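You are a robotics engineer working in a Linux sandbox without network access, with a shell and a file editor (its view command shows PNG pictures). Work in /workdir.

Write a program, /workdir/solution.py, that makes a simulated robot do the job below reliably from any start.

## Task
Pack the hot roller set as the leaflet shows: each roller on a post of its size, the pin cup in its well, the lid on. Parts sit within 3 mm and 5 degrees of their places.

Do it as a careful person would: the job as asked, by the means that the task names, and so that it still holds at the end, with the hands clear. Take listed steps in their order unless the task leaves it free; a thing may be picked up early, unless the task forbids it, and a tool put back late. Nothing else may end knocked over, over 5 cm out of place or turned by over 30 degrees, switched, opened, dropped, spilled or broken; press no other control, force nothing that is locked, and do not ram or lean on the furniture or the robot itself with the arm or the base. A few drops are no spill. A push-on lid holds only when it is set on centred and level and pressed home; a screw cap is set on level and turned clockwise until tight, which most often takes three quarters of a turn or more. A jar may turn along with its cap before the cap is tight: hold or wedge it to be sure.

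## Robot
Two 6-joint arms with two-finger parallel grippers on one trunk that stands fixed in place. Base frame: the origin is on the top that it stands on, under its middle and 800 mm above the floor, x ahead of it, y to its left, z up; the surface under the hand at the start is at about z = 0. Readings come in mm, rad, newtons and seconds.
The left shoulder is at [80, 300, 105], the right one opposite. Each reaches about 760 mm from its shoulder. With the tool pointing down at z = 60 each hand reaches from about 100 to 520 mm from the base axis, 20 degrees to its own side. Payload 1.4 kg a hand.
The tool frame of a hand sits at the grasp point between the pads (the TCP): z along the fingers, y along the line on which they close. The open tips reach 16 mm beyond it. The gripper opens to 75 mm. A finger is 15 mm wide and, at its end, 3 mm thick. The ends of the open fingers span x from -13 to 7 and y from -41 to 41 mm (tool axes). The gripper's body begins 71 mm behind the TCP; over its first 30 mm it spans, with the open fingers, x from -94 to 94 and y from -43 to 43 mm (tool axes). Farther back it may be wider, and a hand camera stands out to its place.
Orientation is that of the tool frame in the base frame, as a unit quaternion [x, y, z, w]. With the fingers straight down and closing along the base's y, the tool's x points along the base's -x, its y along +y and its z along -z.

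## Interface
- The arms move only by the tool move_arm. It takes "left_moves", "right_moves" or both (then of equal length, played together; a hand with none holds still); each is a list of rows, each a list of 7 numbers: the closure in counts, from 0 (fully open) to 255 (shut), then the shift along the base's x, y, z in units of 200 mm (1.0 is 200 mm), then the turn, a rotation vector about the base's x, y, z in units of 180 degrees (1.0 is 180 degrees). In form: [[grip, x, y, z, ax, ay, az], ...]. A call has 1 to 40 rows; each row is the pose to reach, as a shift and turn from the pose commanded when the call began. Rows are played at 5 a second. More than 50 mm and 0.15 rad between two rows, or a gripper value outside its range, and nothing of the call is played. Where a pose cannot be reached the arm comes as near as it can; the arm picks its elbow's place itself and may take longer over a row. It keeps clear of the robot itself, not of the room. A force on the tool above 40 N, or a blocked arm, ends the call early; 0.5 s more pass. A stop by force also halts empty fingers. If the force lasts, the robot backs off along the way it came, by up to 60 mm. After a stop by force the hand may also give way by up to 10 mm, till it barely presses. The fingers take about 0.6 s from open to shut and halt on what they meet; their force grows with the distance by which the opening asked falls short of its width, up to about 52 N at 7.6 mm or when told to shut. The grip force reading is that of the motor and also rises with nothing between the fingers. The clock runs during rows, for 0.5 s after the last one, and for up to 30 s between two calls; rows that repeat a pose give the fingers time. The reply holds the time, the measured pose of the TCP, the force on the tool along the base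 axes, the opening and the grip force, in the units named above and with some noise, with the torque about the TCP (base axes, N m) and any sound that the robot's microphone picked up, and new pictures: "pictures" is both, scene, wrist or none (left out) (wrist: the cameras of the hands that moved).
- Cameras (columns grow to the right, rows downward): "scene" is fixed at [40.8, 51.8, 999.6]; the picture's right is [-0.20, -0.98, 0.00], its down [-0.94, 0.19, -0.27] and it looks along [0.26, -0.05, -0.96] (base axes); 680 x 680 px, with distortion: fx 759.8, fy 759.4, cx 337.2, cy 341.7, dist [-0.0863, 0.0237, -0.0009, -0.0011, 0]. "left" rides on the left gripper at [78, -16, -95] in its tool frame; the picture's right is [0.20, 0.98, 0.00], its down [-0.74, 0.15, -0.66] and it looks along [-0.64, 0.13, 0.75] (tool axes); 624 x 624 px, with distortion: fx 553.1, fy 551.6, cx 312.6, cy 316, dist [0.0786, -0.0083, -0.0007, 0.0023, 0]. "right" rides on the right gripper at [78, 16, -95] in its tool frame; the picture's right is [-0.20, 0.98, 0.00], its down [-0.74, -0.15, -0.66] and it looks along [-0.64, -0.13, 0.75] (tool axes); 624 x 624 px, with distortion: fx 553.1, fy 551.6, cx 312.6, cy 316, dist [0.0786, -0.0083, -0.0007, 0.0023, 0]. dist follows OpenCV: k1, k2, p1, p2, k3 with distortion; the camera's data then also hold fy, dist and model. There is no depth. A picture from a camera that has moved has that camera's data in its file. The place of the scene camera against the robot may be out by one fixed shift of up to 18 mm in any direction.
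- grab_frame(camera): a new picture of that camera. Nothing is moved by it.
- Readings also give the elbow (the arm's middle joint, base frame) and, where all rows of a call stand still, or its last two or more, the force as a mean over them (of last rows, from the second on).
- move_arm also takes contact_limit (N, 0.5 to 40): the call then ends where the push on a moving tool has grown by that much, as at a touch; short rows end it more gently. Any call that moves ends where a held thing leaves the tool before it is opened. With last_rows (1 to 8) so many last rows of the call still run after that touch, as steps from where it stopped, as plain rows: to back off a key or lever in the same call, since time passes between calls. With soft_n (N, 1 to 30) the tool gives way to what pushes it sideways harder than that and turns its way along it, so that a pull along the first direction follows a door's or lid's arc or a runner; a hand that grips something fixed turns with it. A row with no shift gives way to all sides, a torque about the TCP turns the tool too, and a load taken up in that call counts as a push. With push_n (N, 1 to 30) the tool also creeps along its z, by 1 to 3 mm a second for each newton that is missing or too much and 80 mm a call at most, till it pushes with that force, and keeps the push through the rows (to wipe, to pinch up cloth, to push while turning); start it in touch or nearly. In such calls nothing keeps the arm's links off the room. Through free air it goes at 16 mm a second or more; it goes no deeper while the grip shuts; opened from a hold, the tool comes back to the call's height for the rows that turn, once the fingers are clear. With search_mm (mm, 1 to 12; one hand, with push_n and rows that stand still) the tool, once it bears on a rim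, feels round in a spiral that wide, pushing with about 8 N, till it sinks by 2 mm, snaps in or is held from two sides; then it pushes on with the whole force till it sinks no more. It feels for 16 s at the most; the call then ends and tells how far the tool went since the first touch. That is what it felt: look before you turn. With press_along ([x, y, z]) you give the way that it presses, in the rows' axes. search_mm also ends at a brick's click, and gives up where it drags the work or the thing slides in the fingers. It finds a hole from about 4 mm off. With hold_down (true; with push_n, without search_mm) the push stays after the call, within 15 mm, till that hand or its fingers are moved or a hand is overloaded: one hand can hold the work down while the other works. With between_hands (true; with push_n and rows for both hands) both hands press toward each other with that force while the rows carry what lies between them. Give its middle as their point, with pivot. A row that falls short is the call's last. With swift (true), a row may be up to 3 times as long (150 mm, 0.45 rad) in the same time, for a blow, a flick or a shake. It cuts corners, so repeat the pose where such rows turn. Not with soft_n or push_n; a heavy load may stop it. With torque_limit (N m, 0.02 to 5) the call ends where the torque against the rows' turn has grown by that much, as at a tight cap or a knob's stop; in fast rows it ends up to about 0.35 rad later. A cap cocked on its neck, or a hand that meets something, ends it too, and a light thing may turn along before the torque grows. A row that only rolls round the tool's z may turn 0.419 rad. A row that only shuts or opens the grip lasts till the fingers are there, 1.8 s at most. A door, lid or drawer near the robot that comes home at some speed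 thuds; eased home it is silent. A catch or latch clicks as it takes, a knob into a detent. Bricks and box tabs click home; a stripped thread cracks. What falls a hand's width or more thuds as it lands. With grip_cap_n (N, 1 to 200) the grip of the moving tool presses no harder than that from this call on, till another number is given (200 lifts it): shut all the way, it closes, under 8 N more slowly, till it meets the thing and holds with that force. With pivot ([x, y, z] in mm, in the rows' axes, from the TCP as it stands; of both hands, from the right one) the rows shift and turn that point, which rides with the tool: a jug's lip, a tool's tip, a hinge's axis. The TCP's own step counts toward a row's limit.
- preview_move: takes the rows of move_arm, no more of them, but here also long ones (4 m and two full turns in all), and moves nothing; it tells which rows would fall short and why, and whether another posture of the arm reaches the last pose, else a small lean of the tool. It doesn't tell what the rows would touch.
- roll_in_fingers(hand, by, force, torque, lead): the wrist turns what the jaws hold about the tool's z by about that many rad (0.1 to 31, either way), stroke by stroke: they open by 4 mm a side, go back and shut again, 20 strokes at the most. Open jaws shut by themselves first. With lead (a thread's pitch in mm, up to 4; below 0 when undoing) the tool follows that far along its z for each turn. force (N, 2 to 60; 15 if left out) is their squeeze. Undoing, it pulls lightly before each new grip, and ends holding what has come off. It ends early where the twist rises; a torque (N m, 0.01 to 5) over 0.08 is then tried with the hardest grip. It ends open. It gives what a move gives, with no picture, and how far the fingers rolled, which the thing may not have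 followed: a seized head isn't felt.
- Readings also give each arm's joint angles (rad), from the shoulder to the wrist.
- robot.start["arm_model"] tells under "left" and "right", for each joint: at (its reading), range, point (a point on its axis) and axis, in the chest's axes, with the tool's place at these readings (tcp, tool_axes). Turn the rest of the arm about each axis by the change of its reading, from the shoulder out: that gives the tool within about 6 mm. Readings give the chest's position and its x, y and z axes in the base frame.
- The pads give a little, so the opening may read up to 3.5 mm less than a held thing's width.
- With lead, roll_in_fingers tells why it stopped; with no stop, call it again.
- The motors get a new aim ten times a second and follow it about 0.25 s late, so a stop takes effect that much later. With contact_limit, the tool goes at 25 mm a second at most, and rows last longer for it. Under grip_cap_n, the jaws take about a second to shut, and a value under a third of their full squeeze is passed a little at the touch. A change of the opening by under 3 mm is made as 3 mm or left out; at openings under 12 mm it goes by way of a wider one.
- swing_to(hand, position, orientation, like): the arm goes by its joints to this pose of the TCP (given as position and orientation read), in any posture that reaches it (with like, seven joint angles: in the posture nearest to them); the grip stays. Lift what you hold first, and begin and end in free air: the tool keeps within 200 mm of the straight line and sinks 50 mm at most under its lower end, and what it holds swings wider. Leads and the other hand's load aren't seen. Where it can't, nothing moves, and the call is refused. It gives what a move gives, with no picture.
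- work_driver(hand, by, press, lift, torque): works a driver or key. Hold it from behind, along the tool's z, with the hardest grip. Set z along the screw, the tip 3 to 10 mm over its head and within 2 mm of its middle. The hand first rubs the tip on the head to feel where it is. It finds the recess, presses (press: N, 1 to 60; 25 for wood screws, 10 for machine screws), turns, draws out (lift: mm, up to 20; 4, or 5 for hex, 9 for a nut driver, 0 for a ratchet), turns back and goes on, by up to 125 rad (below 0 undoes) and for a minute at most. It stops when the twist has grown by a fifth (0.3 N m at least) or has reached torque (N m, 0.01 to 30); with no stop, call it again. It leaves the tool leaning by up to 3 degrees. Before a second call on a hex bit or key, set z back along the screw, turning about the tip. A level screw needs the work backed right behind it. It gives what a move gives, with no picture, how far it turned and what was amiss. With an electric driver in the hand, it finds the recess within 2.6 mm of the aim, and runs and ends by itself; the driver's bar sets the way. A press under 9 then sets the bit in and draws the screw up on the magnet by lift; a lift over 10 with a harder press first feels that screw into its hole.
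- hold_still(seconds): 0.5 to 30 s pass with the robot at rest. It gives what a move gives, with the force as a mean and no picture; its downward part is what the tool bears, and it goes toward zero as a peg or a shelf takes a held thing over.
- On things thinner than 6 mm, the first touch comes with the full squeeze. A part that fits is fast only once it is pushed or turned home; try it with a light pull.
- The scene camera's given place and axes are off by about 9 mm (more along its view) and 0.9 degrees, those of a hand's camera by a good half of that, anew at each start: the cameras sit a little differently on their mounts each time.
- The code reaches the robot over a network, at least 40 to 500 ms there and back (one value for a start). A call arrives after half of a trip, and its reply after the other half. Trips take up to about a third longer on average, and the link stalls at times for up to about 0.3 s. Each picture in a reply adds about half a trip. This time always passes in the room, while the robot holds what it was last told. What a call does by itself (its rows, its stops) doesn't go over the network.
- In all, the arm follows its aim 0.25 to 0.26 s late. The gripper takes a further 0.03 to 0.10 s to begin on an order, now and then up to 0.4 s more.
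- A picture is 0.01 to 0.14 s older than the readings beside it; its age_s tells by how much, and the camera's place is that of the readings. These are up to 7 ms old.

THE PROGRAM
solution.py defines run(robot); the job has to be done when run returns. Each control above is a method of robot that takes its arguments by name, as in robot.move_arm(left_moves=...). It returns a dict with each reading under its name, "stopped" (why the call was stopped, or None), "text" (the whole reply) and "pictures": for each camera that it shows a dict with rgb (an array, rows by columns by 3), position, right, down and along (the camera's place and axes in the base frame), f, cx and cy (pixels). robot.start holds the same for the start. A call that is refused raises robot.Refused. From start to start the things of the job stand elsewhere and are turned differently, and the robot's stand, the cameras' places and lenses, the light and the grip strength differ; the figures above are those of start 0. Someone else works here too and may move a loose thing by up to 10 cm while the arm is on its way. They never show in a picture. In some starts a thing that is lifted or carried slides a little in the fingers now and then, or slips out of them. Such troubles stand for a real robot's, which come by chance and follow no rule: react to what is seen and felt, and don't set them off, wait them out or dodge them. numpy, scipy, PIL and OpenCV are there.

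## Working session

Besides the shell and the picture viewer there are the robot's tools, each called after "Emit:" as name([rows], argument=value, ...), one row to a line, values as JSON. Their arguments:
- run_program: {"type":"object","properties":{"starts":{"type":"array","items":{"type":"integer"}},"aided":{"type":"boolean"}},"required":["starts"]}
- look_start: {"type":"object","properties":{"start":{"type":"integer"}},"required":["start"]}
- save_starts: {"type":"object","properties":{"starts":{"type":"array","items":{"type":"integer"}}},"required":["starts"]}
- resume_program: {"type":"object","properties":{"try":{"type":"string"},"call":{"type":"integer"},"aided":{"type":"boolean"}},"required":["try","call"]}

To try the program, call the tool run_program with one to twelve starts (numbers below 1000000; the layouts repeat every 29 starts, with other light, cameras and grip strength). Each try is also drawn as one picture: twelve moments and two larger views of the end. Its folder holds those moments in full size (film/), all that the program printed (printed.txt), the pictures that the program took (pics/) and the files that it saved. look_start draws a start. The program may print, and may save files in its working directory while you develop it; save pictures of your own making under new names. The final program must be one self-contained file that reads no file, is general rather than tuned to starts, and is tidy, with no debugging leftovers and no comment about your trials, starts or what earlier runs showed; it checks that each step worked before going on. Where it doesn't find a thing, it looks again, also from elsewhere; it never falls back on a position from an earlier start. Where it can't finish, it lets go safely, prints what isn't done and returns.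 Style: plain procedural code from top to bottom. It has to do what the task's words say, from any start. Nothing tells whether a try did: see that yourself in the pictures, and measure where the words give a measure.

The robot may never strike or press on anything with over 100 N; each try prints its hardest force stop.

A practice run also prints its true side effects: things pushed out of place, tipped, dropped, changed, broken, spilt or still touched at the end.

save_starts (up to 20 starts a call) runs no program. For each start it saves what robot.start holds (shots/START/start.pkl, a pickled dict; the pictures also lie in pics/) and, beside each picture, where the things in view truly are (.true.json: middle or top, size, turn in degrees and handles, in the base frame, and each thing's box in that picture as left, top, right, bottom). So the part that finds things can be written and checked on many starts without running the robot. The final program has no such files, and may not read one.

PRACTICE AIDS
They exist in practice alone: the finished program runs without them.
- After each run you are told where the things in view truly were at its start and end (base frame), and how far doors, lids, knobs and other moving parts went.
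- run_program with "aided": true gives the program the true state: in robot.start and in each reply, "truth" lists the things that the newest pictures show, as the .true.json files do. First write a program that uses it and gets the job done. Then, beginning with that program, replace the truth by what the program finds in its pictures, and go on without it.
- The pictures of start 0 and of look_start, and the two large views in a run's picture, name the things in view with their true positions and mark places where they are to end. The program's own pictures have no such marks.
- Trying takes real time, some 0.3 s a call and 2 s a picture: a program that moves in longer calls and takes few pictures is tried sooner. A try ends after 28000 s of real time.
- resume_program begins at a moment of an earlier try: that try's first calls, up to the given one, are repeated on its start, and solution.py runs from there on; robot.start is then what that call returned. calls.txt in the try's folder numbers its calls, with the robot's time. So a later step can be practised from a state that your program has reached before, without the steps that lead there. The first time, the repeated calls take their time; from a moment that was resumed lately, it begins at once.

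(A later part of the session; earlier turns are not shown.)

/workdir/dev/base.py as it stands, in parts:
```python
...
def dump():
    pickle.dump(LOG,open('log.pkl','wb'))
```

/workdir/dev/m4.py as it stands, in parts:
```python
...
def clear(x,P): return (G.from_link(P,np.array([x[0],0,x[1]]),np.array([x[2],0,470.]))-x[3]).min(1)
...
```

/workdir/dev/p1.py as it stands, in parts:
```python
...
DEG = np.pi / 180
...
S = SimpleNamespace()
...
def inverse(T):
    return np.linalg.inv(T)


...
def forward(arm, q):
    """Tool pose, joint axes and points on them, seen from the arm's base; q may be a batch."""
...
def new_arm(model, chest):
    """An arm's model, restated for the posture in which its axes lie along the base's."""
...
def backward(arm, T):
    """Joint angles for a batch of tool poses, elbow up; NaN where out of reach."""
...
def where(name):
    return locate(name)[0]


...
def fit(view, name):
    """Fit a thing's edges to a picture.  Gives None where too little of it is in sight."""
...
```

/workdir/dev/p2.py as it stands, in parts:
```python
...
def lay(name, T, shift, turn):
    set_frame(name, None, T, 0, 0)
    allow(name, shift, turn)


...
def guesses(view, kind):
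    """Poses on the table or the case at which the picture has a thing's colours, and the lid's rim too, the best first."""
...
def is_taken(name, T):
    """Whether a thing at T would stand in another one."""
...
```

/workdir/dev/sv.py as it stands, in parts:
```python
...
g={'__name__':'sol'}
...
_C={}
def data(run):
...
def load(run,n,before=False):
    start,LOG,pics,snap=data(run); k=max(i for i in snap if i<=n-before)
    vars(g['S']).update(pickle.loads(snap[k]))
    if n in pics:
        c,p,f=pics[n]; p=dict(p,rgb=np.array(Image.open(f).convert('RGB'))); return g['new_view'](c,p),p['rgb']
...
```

View /tmp/a.png

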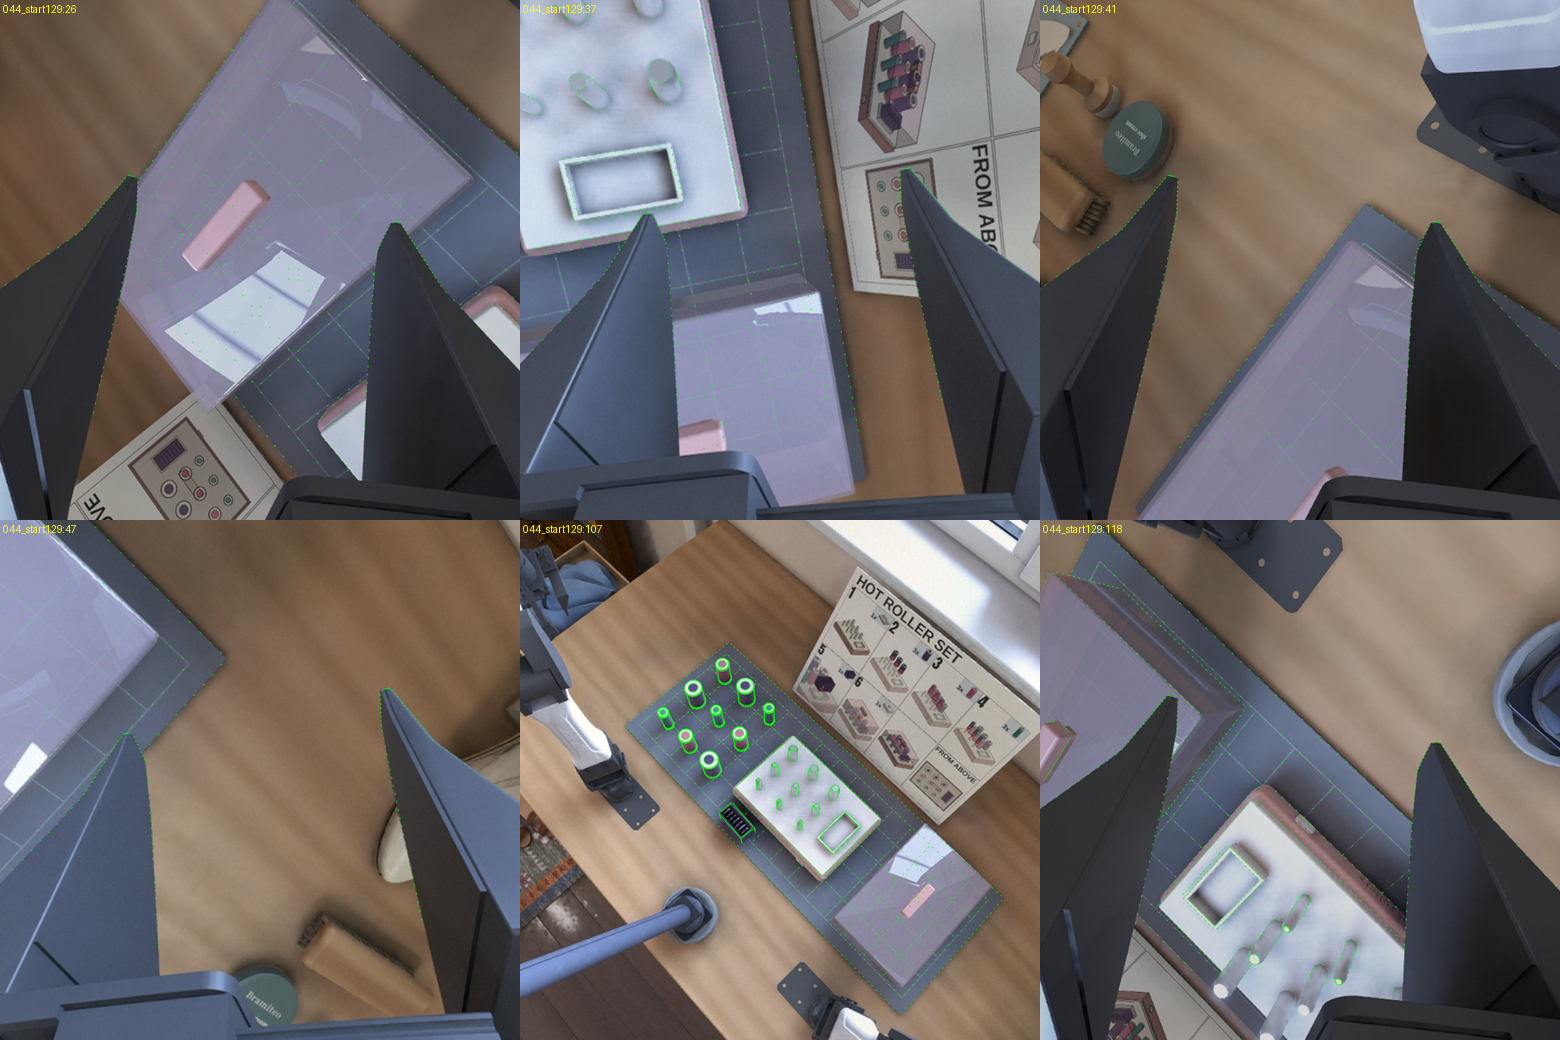

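```bash
cd /workdir/dev; export OMP_NUM_THREADS=1 OPENBLAS_NUM_THREADS=1; cat > w1.py <<'E'
from sv import *
for n in (26,107,116,37,41,47,118):
    v,rgb=load('044_start129',n); S=g['S']; S.frames.pop('lid',None)
    G=g['guesses'](v,'lid'); print(n,v.camera,len(G))
    truth=g['pose']((300,-263,5),(0,0,0))
    for T in G+[truth]:
        g['lay']('lid',T,3,7*g['DEG']); m=g['fit'](v,'lid'); del S.frames['lid']
        if m: W=g['where'](v.camera)@m.pose
        print('   ',T[:3,3].round(),round(np.degrees(np.arctan2(T[1,0],T[0,0]))), m and (W[:3,3].round(),m.count,round(m.support,2),round(m.weakest,2),m.colour and round(m.colour,2)))
E
python3 w1.py; sed -n '/^def outline/,/^def hull/p' p1.py; cat t_lid.py
```

```text
26 left camera 6
    [ 302. -262.    5.] 0 (array([ 300., -264.,    4.]), 229, np.float64(0.73), np.float64(0.71), np.float32(0.46))
    [ 272. -262.    5.] 0 (array([ 297., -264.,    4.]), 200, np.float64(0.7), np.float64(0.66), np.float32(0.46))
    [ 332. -262.    5.] 0 (array([ 299., -264.,    4.]), 222, np.float64(0.72), np.float64(0.7), np.float32(0.46))
    [ 242. -262.    5.] 0 (array([ 252., -264.,    4.]), 161, np.float64(0.43), np.float64(0.16), np.float32(0.24))
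    [ 368. -268.    5.] 176 (array([ 348., -264.,    4.]), 188, np.float64(0.34), np.float64(0.18), np.float32(0.25))
    [ 338. -304.    5.] 92 (array([ 336., -307.,    5.]), 240, np.float64(0.34), np.float64(0.29), np.float32(0.16))
    [ 300. -263.    5.] 0 (array([ 300., -264.,    4.]), 229, np.float64(0.73), np.float64(0.71), np.float32(0.46))
107 scene camera 6
    [ 302. -262.    5.] 0 (array([ 299., -264.,    5.]), 269, np.float64(0.68), np.float64(0.63), np.float32(0.43))
    [ 266. -262.    5.] 0 (array([ 266., -265.,    5.]), 267, np.float64(0.55), np.float64(0.43), np.float32(0.3))
    [ 332. -262.    5.] 0 (array([ 308., -265.,    5.]), 249, np.float64(0.53), np.float64(0.31), np.float32(0.38))
    [ 302. -292.    5.] 0 (array([ 299., -265.,    5.]), 265, np.float64(0.69), np.float64(0.65), np.float32(0.43))
    [218. 230.   5.] 92 (array([225., 231.,   5.]), 259, np.float64(0.52), np.float64(0.47), np.float32(0.04))
    [ 224. -250.    5.] 92 (array([ 226., -253.,    5.]), 262, np.float64(0.46), np.float64(0.44), np.float32(0.11))
    [ 300. -263.    5.] 0 (array([ 299., -264.,    5.]), 268, np.float64(0.68), np.float64(0.63), np.float32(0.43))
116 left camera 6
    [ 296. -262.    5.] 0 (array([ 300., -264.,    3.]), 199, np.float64(0.78), np.float64(0.72), np.float32(0.45))
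    [ 266. -262.    5.] 0 (array([ 275., -264.,    3.]), 197, np.float64(0.6), np.float64(0.44), np.float32(0.3))
    [ 326. -262.    5.] 0 (array([ 301., -264.,    3.]), 200, np.float64(0.79), np.float64(0.73), np.float32(0.45))
    [ 368. -268.    5.] 176 (array([ 360., -264.,    3.]), 192, np.float64(0.35), np.float64(0.11), np.float32(0.22))
    [ 224. -262.    5.] 0 (array([ 230., -264.,    4.]), 170, np.float64(0.42), np.float64(0.29), np.float32(0.19))
    [ 398. -268.    5.] 176 (array([ 396., -264.,    3.]), 191, np.float64(0.33), np.float64(0.26), np.float32(0.23))
    [ 300. -263.    5.] 0 (array([ 301., -264.,    3.]), 200, np.float64(0.79), np.float64(0.73), np.float32(0.45))
37 right camera 6
    [ 314. -262.    5.] 176 (array([ 298., -264.,    5.]), 88, np.float64(0.8), np.float64(0.76), np.float32(0.3))
    [476. -70.   0.] 72 (array([482., -65.,  -0.]), 149, np.float64(0.41), np.float64(0.4), np.float32(0.11))
    [ 326. -178.    5.] 80 (array([ 349., -182.,    5.]), 139, np.float64(0.41), np.float64(0.29), np.float32(0.04))
    [ 380. -316.    5.] 4 (array([ 391., -319.,    5.]), 84, np.float64(0.23), np.float64(0.22), np.float32(0.1))
    [ 350. -118.    5.] 88 (array([ 349., -113.,    5.]), 171, np.float64(0.39), np.float64(0.2), np.float32(0.04))
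    [ 362. -178.    5.] 56 (array([ 349., -186.,    5.]), 139, np.float64(0.45), np.float64(0.4), np.float32(0.03))
    [ 300. -263.    5.] 0 (array([ 298., -264.,    5.]), 88, np.float64(0.8), np.float64(0.76), np.float32(0.3))
41 left camera 6
    [ 284. -334.    5.] 28 (array([ 279., -332.,    8.]), 115, np.float64(0.21), np.float64(0.11), np.float32(0.05))
    [ 278. -274.    5.] 176 (array([ 298., -264.,    4.]), 37, np.float64(0.86), np.float64(0.79), np.float32(0.42))
    [ 212. -334.    5.] 124 (array([ 206., -321.,    6.]), 113, np.float64(0.18), np.float64(0.17), np.float32(0.04))
    [ 260. -304.    5.] 120 (array([ 273., -301.,    4.]), 82, np.float64(0.18), np.float64(0.17), np.float32(0.06))
    [ 314. -316.    5.] 28 (array([ 305., -314.,    4.]), 77, np.float64(0.2), np.float64(0.21), np.float32(0.08))
    [ 308. -280.    5.] 168 (array([ 299., -264.,    5.]), 35, np.float64(0.86), np.float64(0.77), np.float32(0.41))
    [ 300. -263.    5.] 0 (array([ 299., -264.,    5.]), 34, np.float64(0.86), np.float64(0.77), np.float32(0.41))
47 right camera 0
    [ 300. -263.    5.] 0 (array([ 298., -264.,    5.]), 83, np.float64(0.81), np.float64(0.8), np.float32(0.06))
118 left camera 6
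    [ 248. -118.    5.] 0 (array([ 266., -105.,    4.]), 182, np.float64(0.54), np.float64(0.41), np.float32(0.08))
    [ 302. -262.    5.] 0 (array([ 301., -263.,    5.]), 128, np.float64(0.79), np.float64(0.75), np.float32(0.54))
    [182.  -4.   5.] 68 (array([181.,   5.,   5.]), 148, np.float64(0.37), np.float64(0.35), np.float32(0.31))
    [ 206. -232.    5.] 88 (array([ 227., -237.,    5.]), 197, np.float64(0.55), np.float64(0.5), np.float32(0.13))
    [ 248. -262.    5.] 0 (array([ 267., -263.,    5.]), 164, np.float64(0.52), np.float64(0.48), np.float32(0.35))
    [434. -46.   5.] 44 (array([430., -40.,   5.]), 33, np.float64(0.29), np.float64(0.29), np.float32(0.05))
    [ 300. -263.    5.] 0 (array([ 301., -263.,    5.]), 128, np.float64(0.79), np.float64(0.75), np.float32(0.54))
def outline(name, eye):
    """Samples of the edges that a thing, or a hand's fingers, can show to an eye."""
    kind = kind_of(name)
    if kind in SIZES:
        flange, body = FLANGE_RADIUS[kind], BODY_RADIUS[kind]
        edges = [ring(0, 0, z, radius, 22) for z, radius in (
            (62.1, DISC_RADIUS[kind]), (62, flange - 1.15), (61.1, flange), (58, flange), (6.35, body),
            (4.15, flange), (0.2, flange))]
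        edges += flanks(0, 0, (7, body), (56, body), eye, 16)
    elif kind == "case":
        edges = box_edges((0, 0, 19.5), (85, 125, 16.6), 9, 8.3, eye)
        edges += box_edges((0, 0, 39.6), (*PLATE_HALF, 4.2), 6, 1.0, eye, faces=(1,))
        edges += rim(0, 35.5, PLATE_HALF, 6)
        edges += rim(WELL_Y, WELL_TOP, (37.8, 22.3), 5) + rim(WELL_Y, WELL_TOP, (34.8, 19.3), 5)
        for size, x in POST_X.items():
            r = POST_RADIUS[size] - 0.05
            for y in POST_Y:
                edges += [ring(x, y, POST_TOP, r - 2.5, 12), ring(x, y, PLATE_TOP, r, 8)]
                edges += flanks(x, y, (46, r), (88, r), eye, 7) + flanks(x, y, (89, r), (94, r - 2.5), eye, 2)
    elif kind == "mat":
        edges = rim(0, 0, MAT_HALF, 11)
        edges += [line((x, -375, 0), (x, 375, 0), 60, 1) for x in range(-125, 126, 50)]
        edges += [line((-125, y, 0), (125, y, 0), 20, 1) for y in range(-375, 376, 50)]
    elif kind == "cup":
        edges = box_edges((0, 0, CUP_HEIGHT / 2), (*CUP_HALF, CUP_HEIGHT / 2), 4)
        edges += rim(0, CUP_HEIGHT, (31.5, 14.6), 5)
    elif kind == "lid":
        edges = box_edges((0, 0, LID_HEIGHT / 2), (*LID_HALF, LID_HEIGHT / 2), 6, faces=(1, -1))
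        edges += box_edges((0, 0, LID_HEIGHT / 2), (*LID_HALF, LID_HEIGHT / 2), 6, 2.0, eye, faces=(0,))
        half = (HANDLE_TOP - HANDLE_FOOT) / 2
        edges += box_edges((0, 0, HANDLE_FOOT + half), (*HANDLE_HALF, half), 3, 2.4, eye)
    else:
        edges, w = [], S.arms[name].width / 2
        for s in (1, -1):
            edges += [line((7.7, s * (w + 2.2), 12.1), (7.7, s * (w + 6.7), -13.6), 16),
                      line((7.7, s * (w + 6.7), -13.6), (8.2, s * (w + 23.9), -55.3), 16),
                      line((7.7, s * (w + 0.3), 13.1), (7.7, s * (w + 1.9), 13.1), 5),
                      line((6.7, s * (w - 0.7), 13.1), (-5.0, s * (w - 0.7), 13.1), 8),
                      line((-5.0, s * (w - 0.7), 13.1), (-42.6, s * (w + 1.0), -30.0), 24)]
    return np.vstack(edges)


def patch(points, normal, colour):
    """Surface samples: point, outward normal and colour."""
    points = np.vstack(points)[:, :3]
    return np.c_[points, np.broadcast_to(normal, points.shape), np.full(len(points), colour)]


def walls(half, heights, spacing, colour):
    return [patch([rim(0, z, half, spacing)[n] for z in heights], normal, colour)
            for n, normal in enumerate(((1, 0, 0), (-1, 0, 0), (0, 1, 0), (0, -1, 0)))]


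def skin(kind):
    """Samples of the colours on and around a thing."""
    up = (0, 0, 1)
    if kind in SIZES:
        colour, flange, disc = ROLLER_COLOUR[kind], FLANGE_RADIUS[kind], DISC_RADIUS[kind]
        around = ring(0, 0, 0, 1, 10)[:, :3]
        parts = [patch([ring(0, 0, 62, disc / 2, 6)], up, colour),
                 patch([ring(0, 0, 62, (disc + flange) / 2, 8)], up, WHITE),
                 patch([ring(0, 0, 0, (disc + flange) / 2, 8)], (0, 0, -1), WHITE)]
        parts += [patch([around * BODY_RADIUS[kind] + (0, 0, z)], around, colour) for z in (11, 24, 38, 51)]
        parts += [patch([around * flange + (0, 0, z)], around, WHITE) for z in (2, 60)]
    elif kind == "case":
        parts = [patch(rim(0, PLATE_TOP, (68, 108), 28), up, WHITE), patch(rim(0, 0, (112, 140), 50), up, DULL),
                 *walls((85, 125), [20], 28, SALMON)]
    elif kind == "cup":
        parts = [patch(rim(0, CUP_HEIGHT, (30, 13.5), 9), up, PURPLE), *walls(CUP_HALF, [10, 30], 14, PURPLE)]
    elif kind == "lid":
        parts = [patch(rim(0, HANDLE_TOP, (31, 4), 6), up, SALMON), *walls(HANDLE_HALF, [99], 14, SALMON),
                 patch(rim(0, LID_HEIGHT, (112, 72), 14) + rim(0, LID_HEIGHT, (75, 40), 14), up, TINTED)]
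    elif kind in HANDS:
        w = S.arms[kind].width / 2
        parts = [patch([(7.7, side * (w + y), z) for side in (1, -1) for z in (8, 0, -8, -16)], (1, 0, -1), colour)
                 for y, colour in ((1.5, DARK), (10, LIGHT))]
        parts += [patch([(-5 - z, side * (w - y), 13 - 1.15 * z) for side in (1, -1) for z in (3, 9, 15, 21)],
                        (1, 0, -1), colour) for y, colour in ((-2, DARK), (3, LIGHT))]
    else:
        parts = [np.zeros((0, 7))]
    return np.vstack(parts)


def hull(points):
from sv import *
G=g['SimpleNamespace'](**g); S=G.S; DEG=G.DEG
np.set_printoptions(precision=2,suppress=True,linewidth=200)
run='043_start2'
load(run,252)
fin=G.access('lid',[G.where('case')@s for s in G.free_seats('lid')],3.5,45)
tak=G.access('lid',[G.where('lid')],9,40)
print('pitch',np.arange(-35,36,5)); print('finish',fin[1,0].T-10); print('take',tak[1,0].T-10)
for p in (10,15,20,25,30,35):
    for sym in G.symmetries('lid'):
        T=G.where('case')@G.seats('lid')[0]@sym@G.tool_pose((0,0,100.5),0,p*DEG)
        q=G.joints_for('right',T); q2=G.joints_for('right',G.raised(T,45))
        print(p,np.degrees(q).round(),G.leeway('right',q).round(2),np.degrees(q2).round(),G.leeway('right',q2).round(2))
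print(np.degrees(S.arms['right'].limits).T, np.degrees(S.arms['right'].offsets))
```

```bash
cd /workdir/dev; export OMP_NUM_THREADS=1 OPENBLAS_NUM_THREADS=1; nproc; grep -l "lidfind" *.py; cat $(grep -l "lidfind" *.py | head -2); ls ../runs | tr '\n' ' ' | tail -c 1500
```

```text
1
m6.py
m7.py
# lid finding on stored views
from sv import *
import time
G=g['SimpleNamespace'](**g); S=G.S
try: L=pickle.load(open('lidfind.pkl','rb'))
except Exception:
    L=[]
    for d in sorted(glob.glob('/workdir/runs/0[12][059]_start*')):
        run=os.path.basename(d)
        if run[:3] in('010',): continue
        start,LOG,pics,snap=data(run); ks=sorted(snap); rel=None
        for k in ks:
            vars(S).update(pickle.loads(snap[k]))
            if 'lid' in S.frames and S.frames['lid'].parent is None and 'case' in S.frames: rel=G.inverse(G.where('case'))@G.where('lid')
            elif rel is not None and 'lid' in S.frames: break
        for n,(c,p,f) in pics.items():
            if c=='scene' or n not in snap: continue
            vars(S).update(pickle.loads(snap[n]))
            if 'case' not in S.frames or ('lid' in S.frames and S.frames['lid'].parent): continue
            T=G.where('case')@rel; C=G.inverse(G.where(c+' camera'))@T
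            v=G.SimpleNamespace(focal=(p['f'],p['fy']),centre=(p['cx'],p['cy']),distortion=p['dist'][:4])
            P=G.carry(C,np.vstack(G.rim(0,80,G.LID_HALF,10))[:,:3]); uv=G.project(v,P); vis=((uv>0)&(uv<624)).all(1).mean()
            if vis>.6 and P[:,2].mean()>200: L.append((run,n,T,vis))
    pickle.dump(L,open('lidfind.pkl','wb'))
res=[];t0=time.time()
for run,n,T,vis in L[int(sys.argv[1])::2]:
    v,rgb=load(run,n); G.set_frame('lid',None,T,2,.01); m=G.fit(v,'lid'); del S.frames['lid']
    if not m or m.count<120: continue
    G.find(v,['lid']); ok='lid' in S.frames and np.linalg.norm(G.where('lid')[:3,3]-T[:3,3])
    res.append(ok is not False and ok<8)
    if not res[-1]: print(run[-2:],n,round(vis,1),G.fmt(m),'WRONG' if ok else '',end=' | ')
print('\n',sum(res),len(res),'t',round((time.time()-t0)/len(res),2))
from sv import *
G=g['SimpleNamespace'](**g); S=G.S
np.set_printoptions(precision=0,suppress=True,linewidth=190)
L=pickle.load(open('lidfind.pkl','rb'))
for run,n,T,vis in L:
  if (run[-2:],n) in (('32',42),('63',177),('68',9)):
    v,rgb=load(run,n); S.frames.pop('lid',None); print(run,n,G.tw(T))
    for T in G.guesses(v,'lid'):
        G.lay('lid',T,3,7*G.DEG); m=G.fit(v,'lid'); print('  ',G.tw(T),G.fmt(m),m and G.tw(G.where(v.camera)@m.pose)); del S.frames['lid']
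006_start0 007_start0 007_start2 008_start0 009_start0 009_start2 009_start4 010_start0 010_start10 010_start27 010_start4 011_start10 011_start3 011_start40 011_start41 012_start10 012_start3 012_start40 014_start32 014_start40 014_start42 014_start48 014_start53 014_start58 015_start32 015_start42 015_start53 016_start42 017_start42 018_start42 019_start62 019_start63 019_start64 019_start65 019_start66 019_start67 020_start68 020_start69 020_start70 020_start71 020_start72 020_start73 020_start74 020_start75 021_start0 022_start76 022_start77 022_start78 022_start79 023_start80 023_start81 023_start82 023_start83 023_start84 023_start85 023_start86 023_start87 023_start88 023_start89 023_start90 023_start91 024_start86 025_start86 026_start86 027_start90 028_start81 029_start110 029_start115 029_start119 029_start27 029_start92 029_start93 029_start94 029_start95 029_start96 029_start97 029_start98 029_start99 035_start100 035_start101 035_start102 035_start103 035_start104 035_start105 035_start106 035_start107 035_start108 035_start109 035_start111 035_start112 036_start113 036_start114 036_start116 036_start117 036_start118 036_start120 036_start121 036_start122 036_start123 036_start124 036_start125 036_start126 037_start27 038_start27 039_start27 040_start27 041_start27 042_start27 043_start0 043_start2 043_start3 044_start127 044_start128 044_start129 044_start130 044_start131 044_start132 044_start133 044_start134 044_start135 044_start136 044_start137 044_start138 
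```

```bash
cd /workdir/dev; export OMP_NUM_THREADS=1 OPENBLAS_NUM_THREADS=1; cat > w2.py <<'E'
from sv import *
import re,time
G=g['SimpleNamespace'](**g); S=G.S; R=[]; t0=time.time()
for d in sorted(glob.glob('/workdir/runs/04[4]_start*'))+sorted(glob.glob('/workdir/runs/03[56]_start*'))+sorted(glob.glob('/workdir/runs/02[9]_start*')):
    run=os.path.basename(d)
    if run.endswith('t27'): continue
    start,LOG,pics,snap=data(run); rel=None
    for k in sorted(snap):
        vars(S).update(pickle.loads(snap[k]))
        if 'lid' in S.frames and S.frames['lid'].parent is None and 'case' in S.frames: rel=G.inverse(G.where('case'))@G.where('lid')
        elif rel is not None and 'lid' in S.frames: break
    ns=sorted({int(m) for m in re.findall(r'\[(\d+)\] stock',open(d+'/trace.txt').read())})
    for n in ns[:9]:
        if n not in pics: continue
        S.dazzled=[]
        v,rgb=load(run,n)
        if 'case' not in S.frames or ('lid' in S.frames and S.frames['lid'].parent): continue
        S.frames.pop('lid',None); truth=G.where('case')@rel
        for T in G.guesses(v,'lid'):
            G.lay('lid',T,3,7*G.DEG); m=G.fit(v,'lid'); del S.frames['lid']
            if m and m.count>50 and m.support>.55:
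                W=G.where(v.camera)@m.pose; off=np.linalg.norm((W-truth)[:3,3]); ang=np.degrees(np.arcsin(abs((G.inverse(truth)@W)[1,0])))
                R.append((run,n,off,ang,m.count,m.support,m.weakest,m.colour or 0,G.is_taken('lid',W)))
    _C.clear() if '_C' in globals() else __import__('sv')._C.clear()
    pickle.dump(R,open('lidstats.pkl','wb')); print(run,len(R),round(time.time()-t0),flush=True)
E
python3 w2.py > w2.log 2>&1 &
sleep 5; python3 - <<'E'
import pickle
start,LOG=pickle.load(open('/workdir/runs/044_start135/log.pkl','rb'))
for i in (149,150,151,152):
    k,a,r=LOG[i]; print(i+1,k); print(r['text'][:1500]); 
    for key,rows in a.items():
        if 'moves' in key: print([[round(x,4) for x in row] for row in rows][-3:])
E
```

```text
150 preview_move
every row is in reach
[[95.2, -0.0031, -0.0001, -0.1306, 0.0003, 0.0001, 0.0003], [95.2, -0.0047, 0.0012, -0.1758, 0.0002, 0.0003, 0.0006], [95.2, -0.0063, 0.0025, -0.221, 0.0001, 0.0006, 0.0009]]
151 move_arm
time_s: 437.0
left_position: [171.9, 583.1, 182.2]
left_orientation: [-0.591, 0.797, 0.071, 0.1]
left_force: [0.7, -0.5, -0.8]
left_ft_torque: [0.02, 0.03, 0.03]
left_gripper_width: 47.3
left_finger_force: 0.0
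left_joint angles: [-1.197, 0.087, 0.0, 1.492, 1.316, 1.585, 0.077]
left_elbow: [76.2, 339.9, 368.1]
right_position: [28.4, 182.5, 81.5]
right_orientation: [0.835, -0.42, -0.29, -0.204]
right_force: [-0.3, 2.0, 2.1]
right_ft_torque: [-0.1, -0.02, -0.01]
right_gripper_width: 46.9
right_finger_force: 0.0
right_joint angles: [1.573, 0.387, 0.0, 1.648, 0.443, 1.253, -0.529]
right_elbow: [59.9, -180.1, 349.0]
right hand out of reach, approached as far as the arm can: row 6 (row 6: the arm would meet the robot's body; short by 6.0 mm and 0.0 rad)
right joints allow a turn about the tool's z of: [0.0, -1.571]
chest position: [0.0, 0.1, 104.8]
chest axes: [[1.0, 0.0, 0.0], [0.0, 1.0, 0.0], [0.0, 0.0, 1.0]]
[[95.2, -0.0197, -0.007, -0.2453, -0.0046, 0.0022, 0.0032], [95.2, -0.0197, -0.007, -0.2453, -0.0046, 0.0022, 0.0032], [95.2, -0.0064, 0.0019, -0.2083, -0.0002, 0.0007, 0.0009]]
152 move_arm
time_s: 439.1
left_position: [171.9, 583.1, 182.2]
left_orientation: [-0.591, 0.797, 0.071, 0.1]
left_force: [0.0, -0.7, 0.6]
left_ft_torque: [-0.01, 0.01, 0.05]
left_gripper_width: 47.3
left_finger_force: 0.1
left_joint angles: [-1.197, 0.087, 0.0, 1.492, 1.316, 1.585, 0.077]
left_elbow: [76.2, 339.9, 368.1]
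right_position: [30.3, 180.4, 110.3]
right_orientation: [0.837, -0.423, -0.287, -0.196]
right_force: [0.6, 2.7, 0.5]
right_ft_torque: [-0.03, 0.03, 0.03]
right_gripper_width: 46.9
right_finger_force: 0.1
right_joint angles: [1.567, 0.374, 0.0, 1.543, 0.581, 1.25, -0.531]
right_elbow: [60.0, -184.1, 350.9]
right joints allow a turn about the tool's z of: [2.618, -1.571]
chest position: [0.0, 0.1, 104.8]
chest axes: [[1.0, 0.0, 0.0], [0.0, 1.0, 0.0], [0.0, 0.0, 1.0]]
[[95.2, 0.0245, -0.0047, 0.2399, 0.0041, -0.0003, -0.0015], [95.2, 0.0245, -0.0047, 0.2399, 0.0041, -0.0003, -0.0015], [95.2, 0.0201, -0.0077, 0.2011, -0.0008, -0.0008, -0.0027]]
153 move_arm
time_s: 442.7
left_position: [171.9, 583.1, 182.2]
left_orientation: [-0.591, 0.797, 0.071, 0.1]
left_force: [0.8, 0.3, -0.5]
left_ft_torque: [0.0, 0.0, 0.05]
left_gripper_width: 47.3
left_finger_force: 0.0
left_joint angles: [-1.197, 0.087, 0.0, 1.492, 1.316, 1.585, 0.077]
left_elbow: [76.2, 339.9, 368.1]
right_position: [25.8, 185.9, 101.7]
right_orientation: [0.971, -0.114, -0.189, -0.088]
right_force: [0.9, 2.5, 1.7]
right_ft_torque: [-0.03, 0.01, 0.03]
right_gripper_width: 46.9
right_finger_force: 0.1
right_joint angles: [1.606, 0.705, 0.0, 0.96, 1.232, 1.223, -1.258]
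right_elbow: [53.0, -108.9, 306.1]
right joints allow a turn about the tool's z of: [3.491, -0.698]
chest position: [0.0, 0.1, 104.8]
chest axes: [[1.0, 0.0, 0.0], [0.0, 1.0, 0.0], [0.0, 0.0, 1.0]]
[[95.2, -0.0351, 0.0249, -0.0709, -0.0482, -0.0877, 0.2168], [95.2, -0.0351, 0.0249, -0.0709, -0.0482, -0.0877, 0.2168], [95.2, -0.0218, 0.0231, -0.0574, -0.047, -0.0895, 0.2134]]
```

```bash
cd /workdir/dev; cat > w3.py <<'E'
import pickle,glob,os
for d in sorted(glob.glob('/workdir/runs/0[1-4]*_start*')):
    try: start,LOG=pickle.load(open(d+'/log.pkl','rb'))
    except Exception: continue
    for i,(k,a,r) in enumerate(LOG):
        if k=='move_arm' and ('out of reach' in r['text'] or r['stopped']):
            n=len(next(v for key,v in a.items() if 'moves' in key))
            print(os.path.basename(d),i+1,'rows',n,r['stopped'],[l[:260].replace('hand out of reach, approached as far as the arm can','') for l in r['text'].split('\n') if 'out of reach' in l])
E
python3 w3.py | tail -40; cat w2.log | tail -3
```

```text
010_start10 10 rows 19 None ['right : row 13 (row 13: the arm would meet the other arm; short by 10.0 mm and 0.052 rad)']
012_start3 127 rows 34 None ['right : row 13 (row 13: joint 2 at its end (1 is at the shoulder); short by 3.0 mm and 0.017 rad)']
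014_start53 60 rows 27 None ["left : row 8 (row 8: the arm would meet the robot's body; short by 16.0 mm and 0.035 rad)"]
019_start62 201 rows 7 None ["right : row 1 (row 1: the arm would meet the robot's body; short by 5.0 mm and 0.0 rad)"]
019_start65 242 rows 34 None ['right : row 29 (row 29: joint 2 at its end (1 is at the shoulder); short by 4.0 mm and 0.017 rad)']
019_start65 244 rows 34 None ['right : row 1 (row 1: joint 2 at its end (1 is at the shoulder); short by 8.0 mm and 0.035 rad)']
019_start65 246 rows 34 None ['right : row 1 (row 1: joint 2 at its end (1 is at the shoulder); short by 7.0 mm and 0.035 rad)']
019_start65 248 rows 34 None ['right : row 1 (row 1: joint 2 at its end (1 is at the shoulder); short by 6.0 mm and 0.035 rad)']
019_start65 250 rows 34 None ['right : row 1 (row 1: joint 2 at its end (1 is at the shoulder); short by 7.0 mm and 0.035 rad)']
019_start65 252 rows 34 None ['right : row 1 (row 1: joint 2 at its end (1 is at the shoulder); short by 7.0 mm and 0.035 rad)']
019_start65 254 rows 34 None ['right : row 1 (row 1: joint 2 at its end (1 is at the shoulder); short by 7.0 mm and 0.035 rad)']
019_start65 256 rows 34 None ['right : row 1 (row 1: joint 2 at its end (1 is at the shoulder); short by 7.0 mm and 0.035 rad)']
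019_start67 185 rows 31 stopped in row 28 (right hand): the held thing left the tool; the commanded pose is now the measured one []
020_start72 273 rows 7 None ["right : row 3 (row 3: the arm would meet the robot's body; short by 4.0 mm and 0.0 rad)"]
020_start75 196 rows 7 None ["right : row 1 (row 1: the arm would meet the robot's body; short by 4.0 mm and 0.0 rad)"]
020_start75 200 rows 7 None ["right : row 3 (row 3: the arm would meet the robot's body; short by 4.0 mm and 0.0 rad)"]
022_start77 89 rows 7 None ["right : row 4 (row 4: the arm would meet the robot's body; short by 4.0 mm and 0.0 rad)"]
022_start77 94 rows 6 None ["right : row 2 (row 2: the arm would meet the robot's body; short by 7.0 mm and 0.0 rad)"]
022_start79 320 rows 11 stopped in row 3 (right hand): the held thing left the tool; the commanded pose is now the measured one []
023_start86 180 rows 7 None ["left : row 2 (row 2: the arm would meet the robot's body; short by 10.0 mm and 0.0 rad)"]
023_start86 184 rows 7 None ["left : row 1 (row 1: the arm would meet the robot's body; short by 4.0 mm and 0.0 rad)"]
023_start86 188 rows 7 None ["left : row 1 (row 1: the arm would meet the robot's body; short by 6.0 mm and 0.017 rad)"]
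023_start86 192 rows 7 None ["left : row 1 (row 1: the arm would meet the robot's body; short by 5.0 mm and 0.0 rad)"]
023_start86 196 rows 7 None ["left : row 1 (row 1: the arm would meet the robot's body; short by 5.0 mm and 0.0 rad)"]
023_start86 200 rows 7 None ["left : row 2 (row 2: the arm would meet the robot's body; short by 10.0 mm and 0.017 rad)"]
023_start90 419 rows 7 None ['right : row 5 (row 5: joint 4 at its end (1 is at the shoulder); short by 4.0 mm and 0.035 rad)']
023_start90 420 rows 9 None ['right : row 1 (row 1: joint 4 at its end (1 is at the shoulder); short by 6.0 mm and 0.0 rad)']
023_start90 421 rows 9 None ['right : row 1 (row 1: joint 4 at its end (1 is at the shoulder); short by 5.0 mm and 0.0 rad)']
023_start90 422 rows 9 None ['right : row 1 (row 1: joint 4 at its end (1 is at the shoulder); short by 5.0 mm and 0.0 rad)']
023_start90 423 rows 9 None ['right : row 1 (row 1: joint 4 at its end (1 is at the shoulder); short by 6.0 mm and 0.0 rad)']
023_start90 424 rows 9 None ['right : row 1 (row 1: joint 4 at its end (1 is at the shoulder); short by 6.0 mm and 0.0 rad)']
023_start90 425 rows 10 None ['right : row 1 (row 1: joint 4 at its end (1 is at the shoulder); short by 6.0 mm and 0.0 rad)']
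023_start90 426 rows 10 None ['right : row 1 (row 1: joint 4 at its end (1 is at the shoulder); short by 5.0 mm and 0.0 rad)']
044_start135 128 rows 7 None ["left : row 5 (row 5: the arm would meet the robot's body; short by 6.0 mm and 0.0 rad)"]
044_start135 151 rows 8 None ["right : row 6 (row 6: the arm would meet the robot's body; short by 6.0 mm and 0.0 rad)"]
044_start127 5 10
044_start128 10 18
044_start129 16 29
```

```bash
cd /workdir/dev; export OMP_NUM_THREADS=1 OPENBLAS_NUM_THREADS=1; cat > w4.py <<'E'
from sv import *
from scipy.spatial.transform import Rotation as Ro
G=g['SimpleNamespace'](**g); DEG=G.DEG
np.set_printoptions(precision=2,suppress=True,linewidth=200)
def analyse(run,hand,lo=0,hi=999):
    start,LOG=pickle.load(open(f'/workdir/runs/{run}/log.pkl','rb'))
    arm=G.new_arm(start['arm_model'][hand],np.array(start['chest position'],float))
    q=np.array(start[hand+'_joint angles'])[G.JOINTS]; T=G.forward(arm,q)[0]
    A=[];B=[];Y=[];N=[];W=[]
    for i,(k,a,r) in enumerate(LOG):
        if k!='move_arm' or hand+'_moves' not in a: continue
        rows=np.array(a[hand+'_moves'])
        def at(row):
            X=T.copy(); X[:3,3]+=200*row[1:4]; X[:3,:3]=Ro.from_rotvec(np.pi*row[4:]).as_matrix()@T[:3,:3]; return X
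        last,prev=at(rows[-1]),at(rows[-2]); ql,qp=G.backward(arm,last),G.backward(arm,prev)
        q2=np.array(r[hand+'_joint angles'])[G.JOINTS]
        driven=(np.abs(ql-qp)>0.1*DEG)&(np.abs(q2-q)>1*DEG)
        tool,axes,points=G.forward(arm,q2); J=np.hstack([np.cross(axes,tool[:3,3]-points),axes]).T; Ji=np.linalg.inv(J)
        if lo<=i<hi and r[hand+'_gripper_width']>19 and not r['stopped']:
            for j in np.flatnonzero(driven): A.append(np.eye(6)[j]); B.append(Ji[j]); Y.append((ql-q2)[j]); N.append(i); W.append(np.eye(6)[j]*np.sign((qp-ql)[j]))
        T=last; q=q2
        if r['stopped']: T=G.forward(arm,q2)[0]
    A,B,Y,W=map(np.array,(A,B,Y,W)); ok=np.isfinite(Y); A,B,Y,W=A[ok],B[ok],Y[ok],W[ok]
    out=f'{run} {hand:5} n{len(Y):3} raw {np.degrees(np.sqrt((Y**2).mean())):.3f}'
    for nm,M in (('joint',A),('cart',B),('cart+band',np.c_[B,W])):
        c=np.linalg.lstsq(M,Y,rcond=None)[0]; out+=f' {nm} {np.degrees(np.std(Y-M@c)):.3f}'
        if nm=='cart': out+=f' {np.r_[c[:3],np.degrees(c[3:])]}'
    print(out)
for s in (127,128,129,132,138):
    for h in G.HANDS: analyse(f'044_start{s}',h)
for h in G.HANDS: analyse('044_start135',h)
E
python3 w4.py; tail -2 w2.log
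```

```text
044_start127 left  n140 raw 0.295 joint 0.291 cart 0.266 [-0.61 -0.45  0.43 -0.2   0.07 -0.02] cart+band 0.248
044_start127 right n301 raw 0.271 joint 0.257 cart 0.246 [-0.2  -0.43  0.58  0.03  0.03 -0.1 ] cart+band 0.233
044_start128 left  n145 raw 0.324 joint 0.315 cart 0.305 [ 0.43 -0.28  0.4  -0.1  -0.14 -0.14] cart+band 0.295
044_start128 right n230 raw 0.238 joint 0.212 cart 0.221 [ 0.69  0.05  0.57  0.04 -0.2  -0.12] cart+band 0.203
044_start129 left  n482 raw 0.294 joint 0.289 cart 0.290 [-0.19 -0.34 -0.   -0.06  0.03 -0.05] cart+band 0.278
044_start129 right n309 raw 0.315 joint 0.307 cart 0.286 [-0.18  0.74  0.43  0.04 -0.03  0.07] cart+band 0.268
044_start132 left  n275 raw 0.221 joint 0.211 cart 0.212 [-0.14 -0.27 -0.04 -0.07 -0.01 -0.04] cart+band 0.194
044_start132 right n165 raw 0.229 joint 0.220 cart 0.210 [ 0.37 -0.63  0.17 -0.05  0.01 -0.04] cart+band 0.182
044_start138 left  n301 raw 0.270 joint 0.265 cart 0.258 [-0.07 -0.2   0.45 -0.13 -0.06 -0.03] cart+band 0.241
044_start138 right n262 raw 0.259 joint 0.242 cart 0.240 [-0.02 -0.06  0.75  0.03 -0.07  0.  ] cart+band 0.234
044_start135 left  n398 raw 0.696 joint 0.518 cart 0.511 [ 0.66 -1.05 -2.64 -0.07 -0.17 -0.32] cart+band 0.498
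044_start135 right n246 raw 0.584 joint 0.564 cart 0.541 [ 0.68  1.05 -1.11  0.07  0.21 -0.12] cart+band 0.529
044_start131 32 45
044_start132 44 56
```

```bash
cd /workdir/dev; export OMP_NUM_THREADS=1 OPENBLAS_NUM_THREADS=1; sed -i '/^for s in (127/,$d' w4.py; cat > w5.py <<'E'
from w4 import *
analyse('044_start135','left',0,127); analyse('044_start135','left',128)
analyse('044_start135','right',0,150); analyse('044_start135','right',151,314)
for run,h,n in (('010_start10','right',10),('012_start3','right',127),('014_start53','left',60),('019_start62','right',201),('020_start72','right',273),('019_start67','right',185),('022_start79','right',320)):
    try: analyse(run,h,0,n-1); analyse(run,h,n)
    except Exception as e: print(run,e)
E
python3 w5.py; python3 - <<'E'
import pickle,numpy as np
np.set_printoptions(precision=2,suppress=True,linewidth=200)
start,LOG=pickle.load(open('/workdir/runs/044_start135/log.pkl','rb'))
for i in (127,150):
    k,a,r=LOG[i]; rows=np.array(next(v for key,v in a.items() if 'moves' in key)); print(rows[:,1:]*np.r_[200,200,200,180,180,180])
E
```

```text
044_start135 left  n205 raw 0.229 joint 0.208 cart 0.206 [ 0.19 -0.47 -0.49 -0.08 -0.   -0.03] cart+band 0.195
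044_start135 left  n190 raw 0.969 joint 0.494 cart 0.449 [ 1.06 -1.94 -4.69 -0.18 -0.29 -0.61] cart+band 0.418
044_start135 right n120 raw 0.251 joint 0.243 cart 0.234 [-0.64  0.44 -0.13  0.07  0.07  0.03] cart+band 0.219
044_start135 right n110 raw 0.757 joint 0.711 cart 0.645 [ 2.74  1.25 -1.63  0.02  0.26 -0.4 ] cart+band 0.624
010_start10 right n 22 raw 0.244 joint 0.214 cart 0.175 [ 1.73  0.04  0.97  0.18 -0.37 -0.17] cart+band 0.113
010_start10 1-dimensional array given. Array must be two-dimensional
012_start3 right n123 raw 6.370 joint 6.234 cart 6.246 [-9.39 -4.56  4.5  -0.44  1.47  0.03] cart+band 6.075
012_start3 1-dimensional array given. Array must be two-dimensional
014_start53 left  n101 raw 0.254 joint 0.247 cart 0.234 [-0.41 -0.77 -0.04 -0.08  0.11  0.01] cart+band 0.219
014_start53 left  n 28 raw 52.864 joint 22.401 cart 19.373 [236.9  229.49 -74.34  31.72  -7.01  15.4 ] cart+band 14.597
019_start62 right n253 raw 0.305 joint 0.264 cart 0.250 [ 0.37  0.51  0.29  0.05  0.05 -0.  ] cart+band 0.245
019_start62 right n 63 raw 5.090 joint 1.283 cart 0.308 [  3.15   3.17 -31.68   0.15  -0.05  -0.05] cart+band 0.260
020_start72 right n404 raw 0.259 joint 0.254 cart 0.239 [-0.41  0.13  0.42  0.05 -0.07  0.1 ] cart+band 0.224
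020_start72 right n 57 raw 2.610 joint 0.603 cart 0.352 [  0.2    0.96 -16.43  -0.02  -0.03  -0.23] cart+band 0.287
019_start67 right n122 raw 0.241 joint 0.232 cart 0.227 [ 0.32 -0.14  0.17  0.05 -0.09  0.08] cart+band 0.209
019_start67 right n 42 raw 0.217 joint 0.187 cart 0.202 [ 0.04  0.68 -0.34  0.08  0.04  0.15] cart+band 0.165
022_start79 right n316 raw 0.284 joint 0.278 cart 0.262 [ 0.03  0.74 -0.4   0.03  0.01  0.08] cart+band 0.249
022_start79 right n 28 raw 0.187 joint 0.164 cart 0.168 [ 0.46 -0.07  0.52 -0.09 -0.08  0.02] cart+band 0.129
[[ -1.3    0.67 -11.34   0.51  -0.05   0.05]
 [ -1.48   1.01 -19.14   0.65  -0.05   0.05]
 [ -0.21   1.63 -27.21   0.85  -0.53  -0.13]
 [ -0.39   1.97 -35.     0.99  -0.53  -0.13]
 [ -0.56   2.31 -42.78   1.13  -0.53  -0.13]
 [ -0.56   2.31 -42.78   1.13  -0.53  -0.13]
 [ -0.6    0.11 -39.69   0.27  -0.21  -0.07]]
[[ -0.87  -1.55 -13.97  -0.77   0.2    0.14]
 [ -1.02  -1.49 -20.99  -0.79   0.24   0.17]
 [ -3.17  -1.56 -28.01  -0.8    0.28   0.44]
 [ -3.32  -1.5  -35.03  -0.81   0.32   0.48]
 [ -3.47  -1.43 -42.04  -0.82   0.36   0.51]
 [ -3.93  -1.39 -49.06  -0.83   0.4    0.58]
 [ -3.93  -1.39 -49.06  -0.83   0.4    0.58]
 [ -1.27   0.37 -41.67  -0.04   0.13   0.17]]/workdir/dev/w4.py:24: RuntimeWarning: Mean of empty slice.
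  out=f'{run} {hand:5} n{len(Y):3} raw {np.degrees(np.sqrt((Y**2).mean())):.3f}'
numpy/_core/_methods.py:144: RuntimeWarning: invalid value encountered in scalar divide
  ret = ret.dtype.type(ret / rcount)
```

```bash
cd /workdir/dev; export OMP_NUM_THREADS=1 OPENBLAS_NUM_THREADS=1; cat > w5.py <<'E'
from w4 import *
def analyse(run,hand,rule):
    start,LOG=pickle.load(open(f'/workdir/runs/{run}/log.pkl','rb'))
    arm=G.new_arm(start['arm_model'][hand],np.array(start['chest position'],float))
    q=np.array(start[hand+'_joint angles'])[G.JOINTS]; T=G.forward(arm,q)[0]
    B=[];Y=[];ev=0
    for i,(k,a,r) in enumerate(LOG):
        if k!='move_arm' or hand+'_moves' not in a: continue
        rows=np.array(a[hand+'_moves'])
        def at(row):
            X=T.copy(); X[:3,3]+=200*row[1:4]; X[:3,:3]=Ro.from_rotvec(np.pi*row[4:]).as_matrix()@T[:3,:3]; return X
        last,prev=at(rows[-1]),at(rows[-2]); ql,qp=G.backward(arm,last),G.backward(arm,prev)
        q2=np.array(r[hand+'_joint angles'])[G.JOINTS]
        driven=(np.abs(ql-qp)>0.1*DEG)&(np.abs(q2-q)>1*DEG)
        tool,axes,points=G.forward(arm,q2); J=np.hstack([np.cross(axes,tool[:3,3]-points),axes]).T; Ji=np.linalg.inv(J); Ji[:,3:]=Ji[:,3:]@tool[:3,:3]
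        if ev and r[hand+'_gripper_width']>19 and not r['stopped']:
            for j in np.flatnonzero(driven): B.append(Ji[j]); Y.append((ql-q2)[j])
        T=last; q=q2
        if r['stopped']: T=G.forward(arm,q2)[0]
        elif 'out of reach' in r['text']:
            ev+=1; B=[];Y=[]
            T=G.forward(arm,q2+np.clip(ql-q2,-rule*G.DEAD_BAND,rule*G.DEAD_BAND))[0]
    B,Y=map(np.array,(B,Y))
    if len(Y)<20: return
    ok=np.isfinite(Y); B,Y=B[ok],Y[ok]; c=np.linalg.lstsq(B,Y,rcond=None)[0]
    print(f'{run} {hand:5} events {ev} rule {rule} n{len(Y):3} raw {np.degrees(np.sqrt((Y**2).mean())):.3f} cart {np.degrees(np.std(Y-B@c)):.3f} {np.r_[c[:3],np.degrees(c[3:])]}')
for run,h in (('044_start135','left'),('044_start135','right'),('019_start62','right'),('020_start72','right'),('020_start75','right'),('022_start77','right'),('023_start86','left'),('023_start90','right')):
    for rule in (0,1,1.5): analyse(run,h,rule)
E
python3 w5.py; tail -1 w2.log
```

```text
044_start135 left  events 1 rule 0 n190 raw 0.464 cart 0.227 [ 0.39 -0.38  2.66  0.37 -0.3  -0.  ]
044_start135 left  events 1 rule 1 n190 raw 0.453 cart 0.227 [-0.12  1.62 -0.22  0.17  0.47  0.19]
044_start135 left  events 1 rule 1.5 n190 raw 0.414 cart 0.227 [-0.11  1.54 -0.82  0.18  0.43  0.2 ]
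044_start135 right events 1 rule 0 n123 raw 1.380 cart 0.247 [ 1.7   0.94  8.55  0.76 -0.31 -0.08]
044_start135 right events 1 rule 1 n123 raw 0.621 cart 0.246 [ 2.24 -0.43  1.79  0.31  0.15  0.21]
044_start135 right events 1 rule 1.5 n123 raw 0.524 cart 0.245 [ 2.23 -0.99  0.56  0.27  0.21  0.23]
019_start62 right events 1 rule 0 n 63 raw 0.734 cart 0.162 [ 0.3   1.69  3.45  0.5  -0.14  0.05]
019_start62 right events 1 rule 1 n 63 raw 0.320 cart 0.162 [ 0.67  0.23 -1.35 -0.29  0.05 -0.  ]
019_start62 right events 1 rule 1.5 n 63 raw 0.724 cart 0.162 [ 1.13 -0.62 -3.67 -0.63  0.25  0.11]
020_start72 right events 1 rule 0 n 57 raw 0.611 cart 0.186 [ 1.85  2.17  4.01  0.49 -0.61 -0.16]
020_start72 right events 1 rule 1 n 57 raw 0.228 cart 0.185 [ 0.47  0.36 -0.74 -0.04  0.    0.04]
020_start72 right events 1 rule 1.5 n 57 raw 0.386 cart 0.185 [ 0.4  -0.6  -3.1  -0.22  0.36  0.06]
020_start75 right events 2 rule 0 n 62 raw 0.783 cart 0.249 [ 1.25  1.21  3.97  0.56  0.03 -0.31]
020_start75 right events 2 rule 1 n 62 raw 0.423 cart 0.249 [ 0.48 -0.7  -1.   -0.09  0.51  0.21]
020_start75 right events 2 rule 1.5 n 62 raw 0.611 cart 0.249 [ 0.38 -1.68 -3.49 -0.28  0.85  0.33]
022_start77 right events 2 rule 0 n178 raw 1.062 cart 0.239 [-1.37  0.28  7.34  0.37 -0.25 -0.53]
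022_start77 right events 2 rule 1 n178 raw 0.436 cart 0.237 [-0.63 -0.38 -0.08 -0.41 -0.15 -0.37]
022_start77 right events 2 rule 1.5 n178 raw 0.568 cart 0.237 [-0.27 -0.64 -1.16 -0.52 -0.25 -0.24]
023_start86 left  events 6 rule 0 n 21 raw 0.523 cart 0.214 [-0.7   0.25  3.29 -0.02 -0.08 -0.55]
023_start86 left  events 6 rule 1 n 21 raw 0.583 cart 0.213 [-0.82  1.9   0.47  0.52  0.41 -0.14]
023_start86 left  events 6 rule 1.5 n 21 raw 0.744 cart 0.213 [-0.93  2.62 -0.91  0.76  0.67  0.19]
044_start138 83 118
```

```bash
cd /workdir/dev; export OMP_NUM_THREADS=1 OPENBLAS_NUM_THREADS=1; python3 sv.py 044_start129:247 249 258 260; cp /tmp/a.png /tmp/b.png; python3 sv.py -b 044_start129:249
```

```text
(no output)
```

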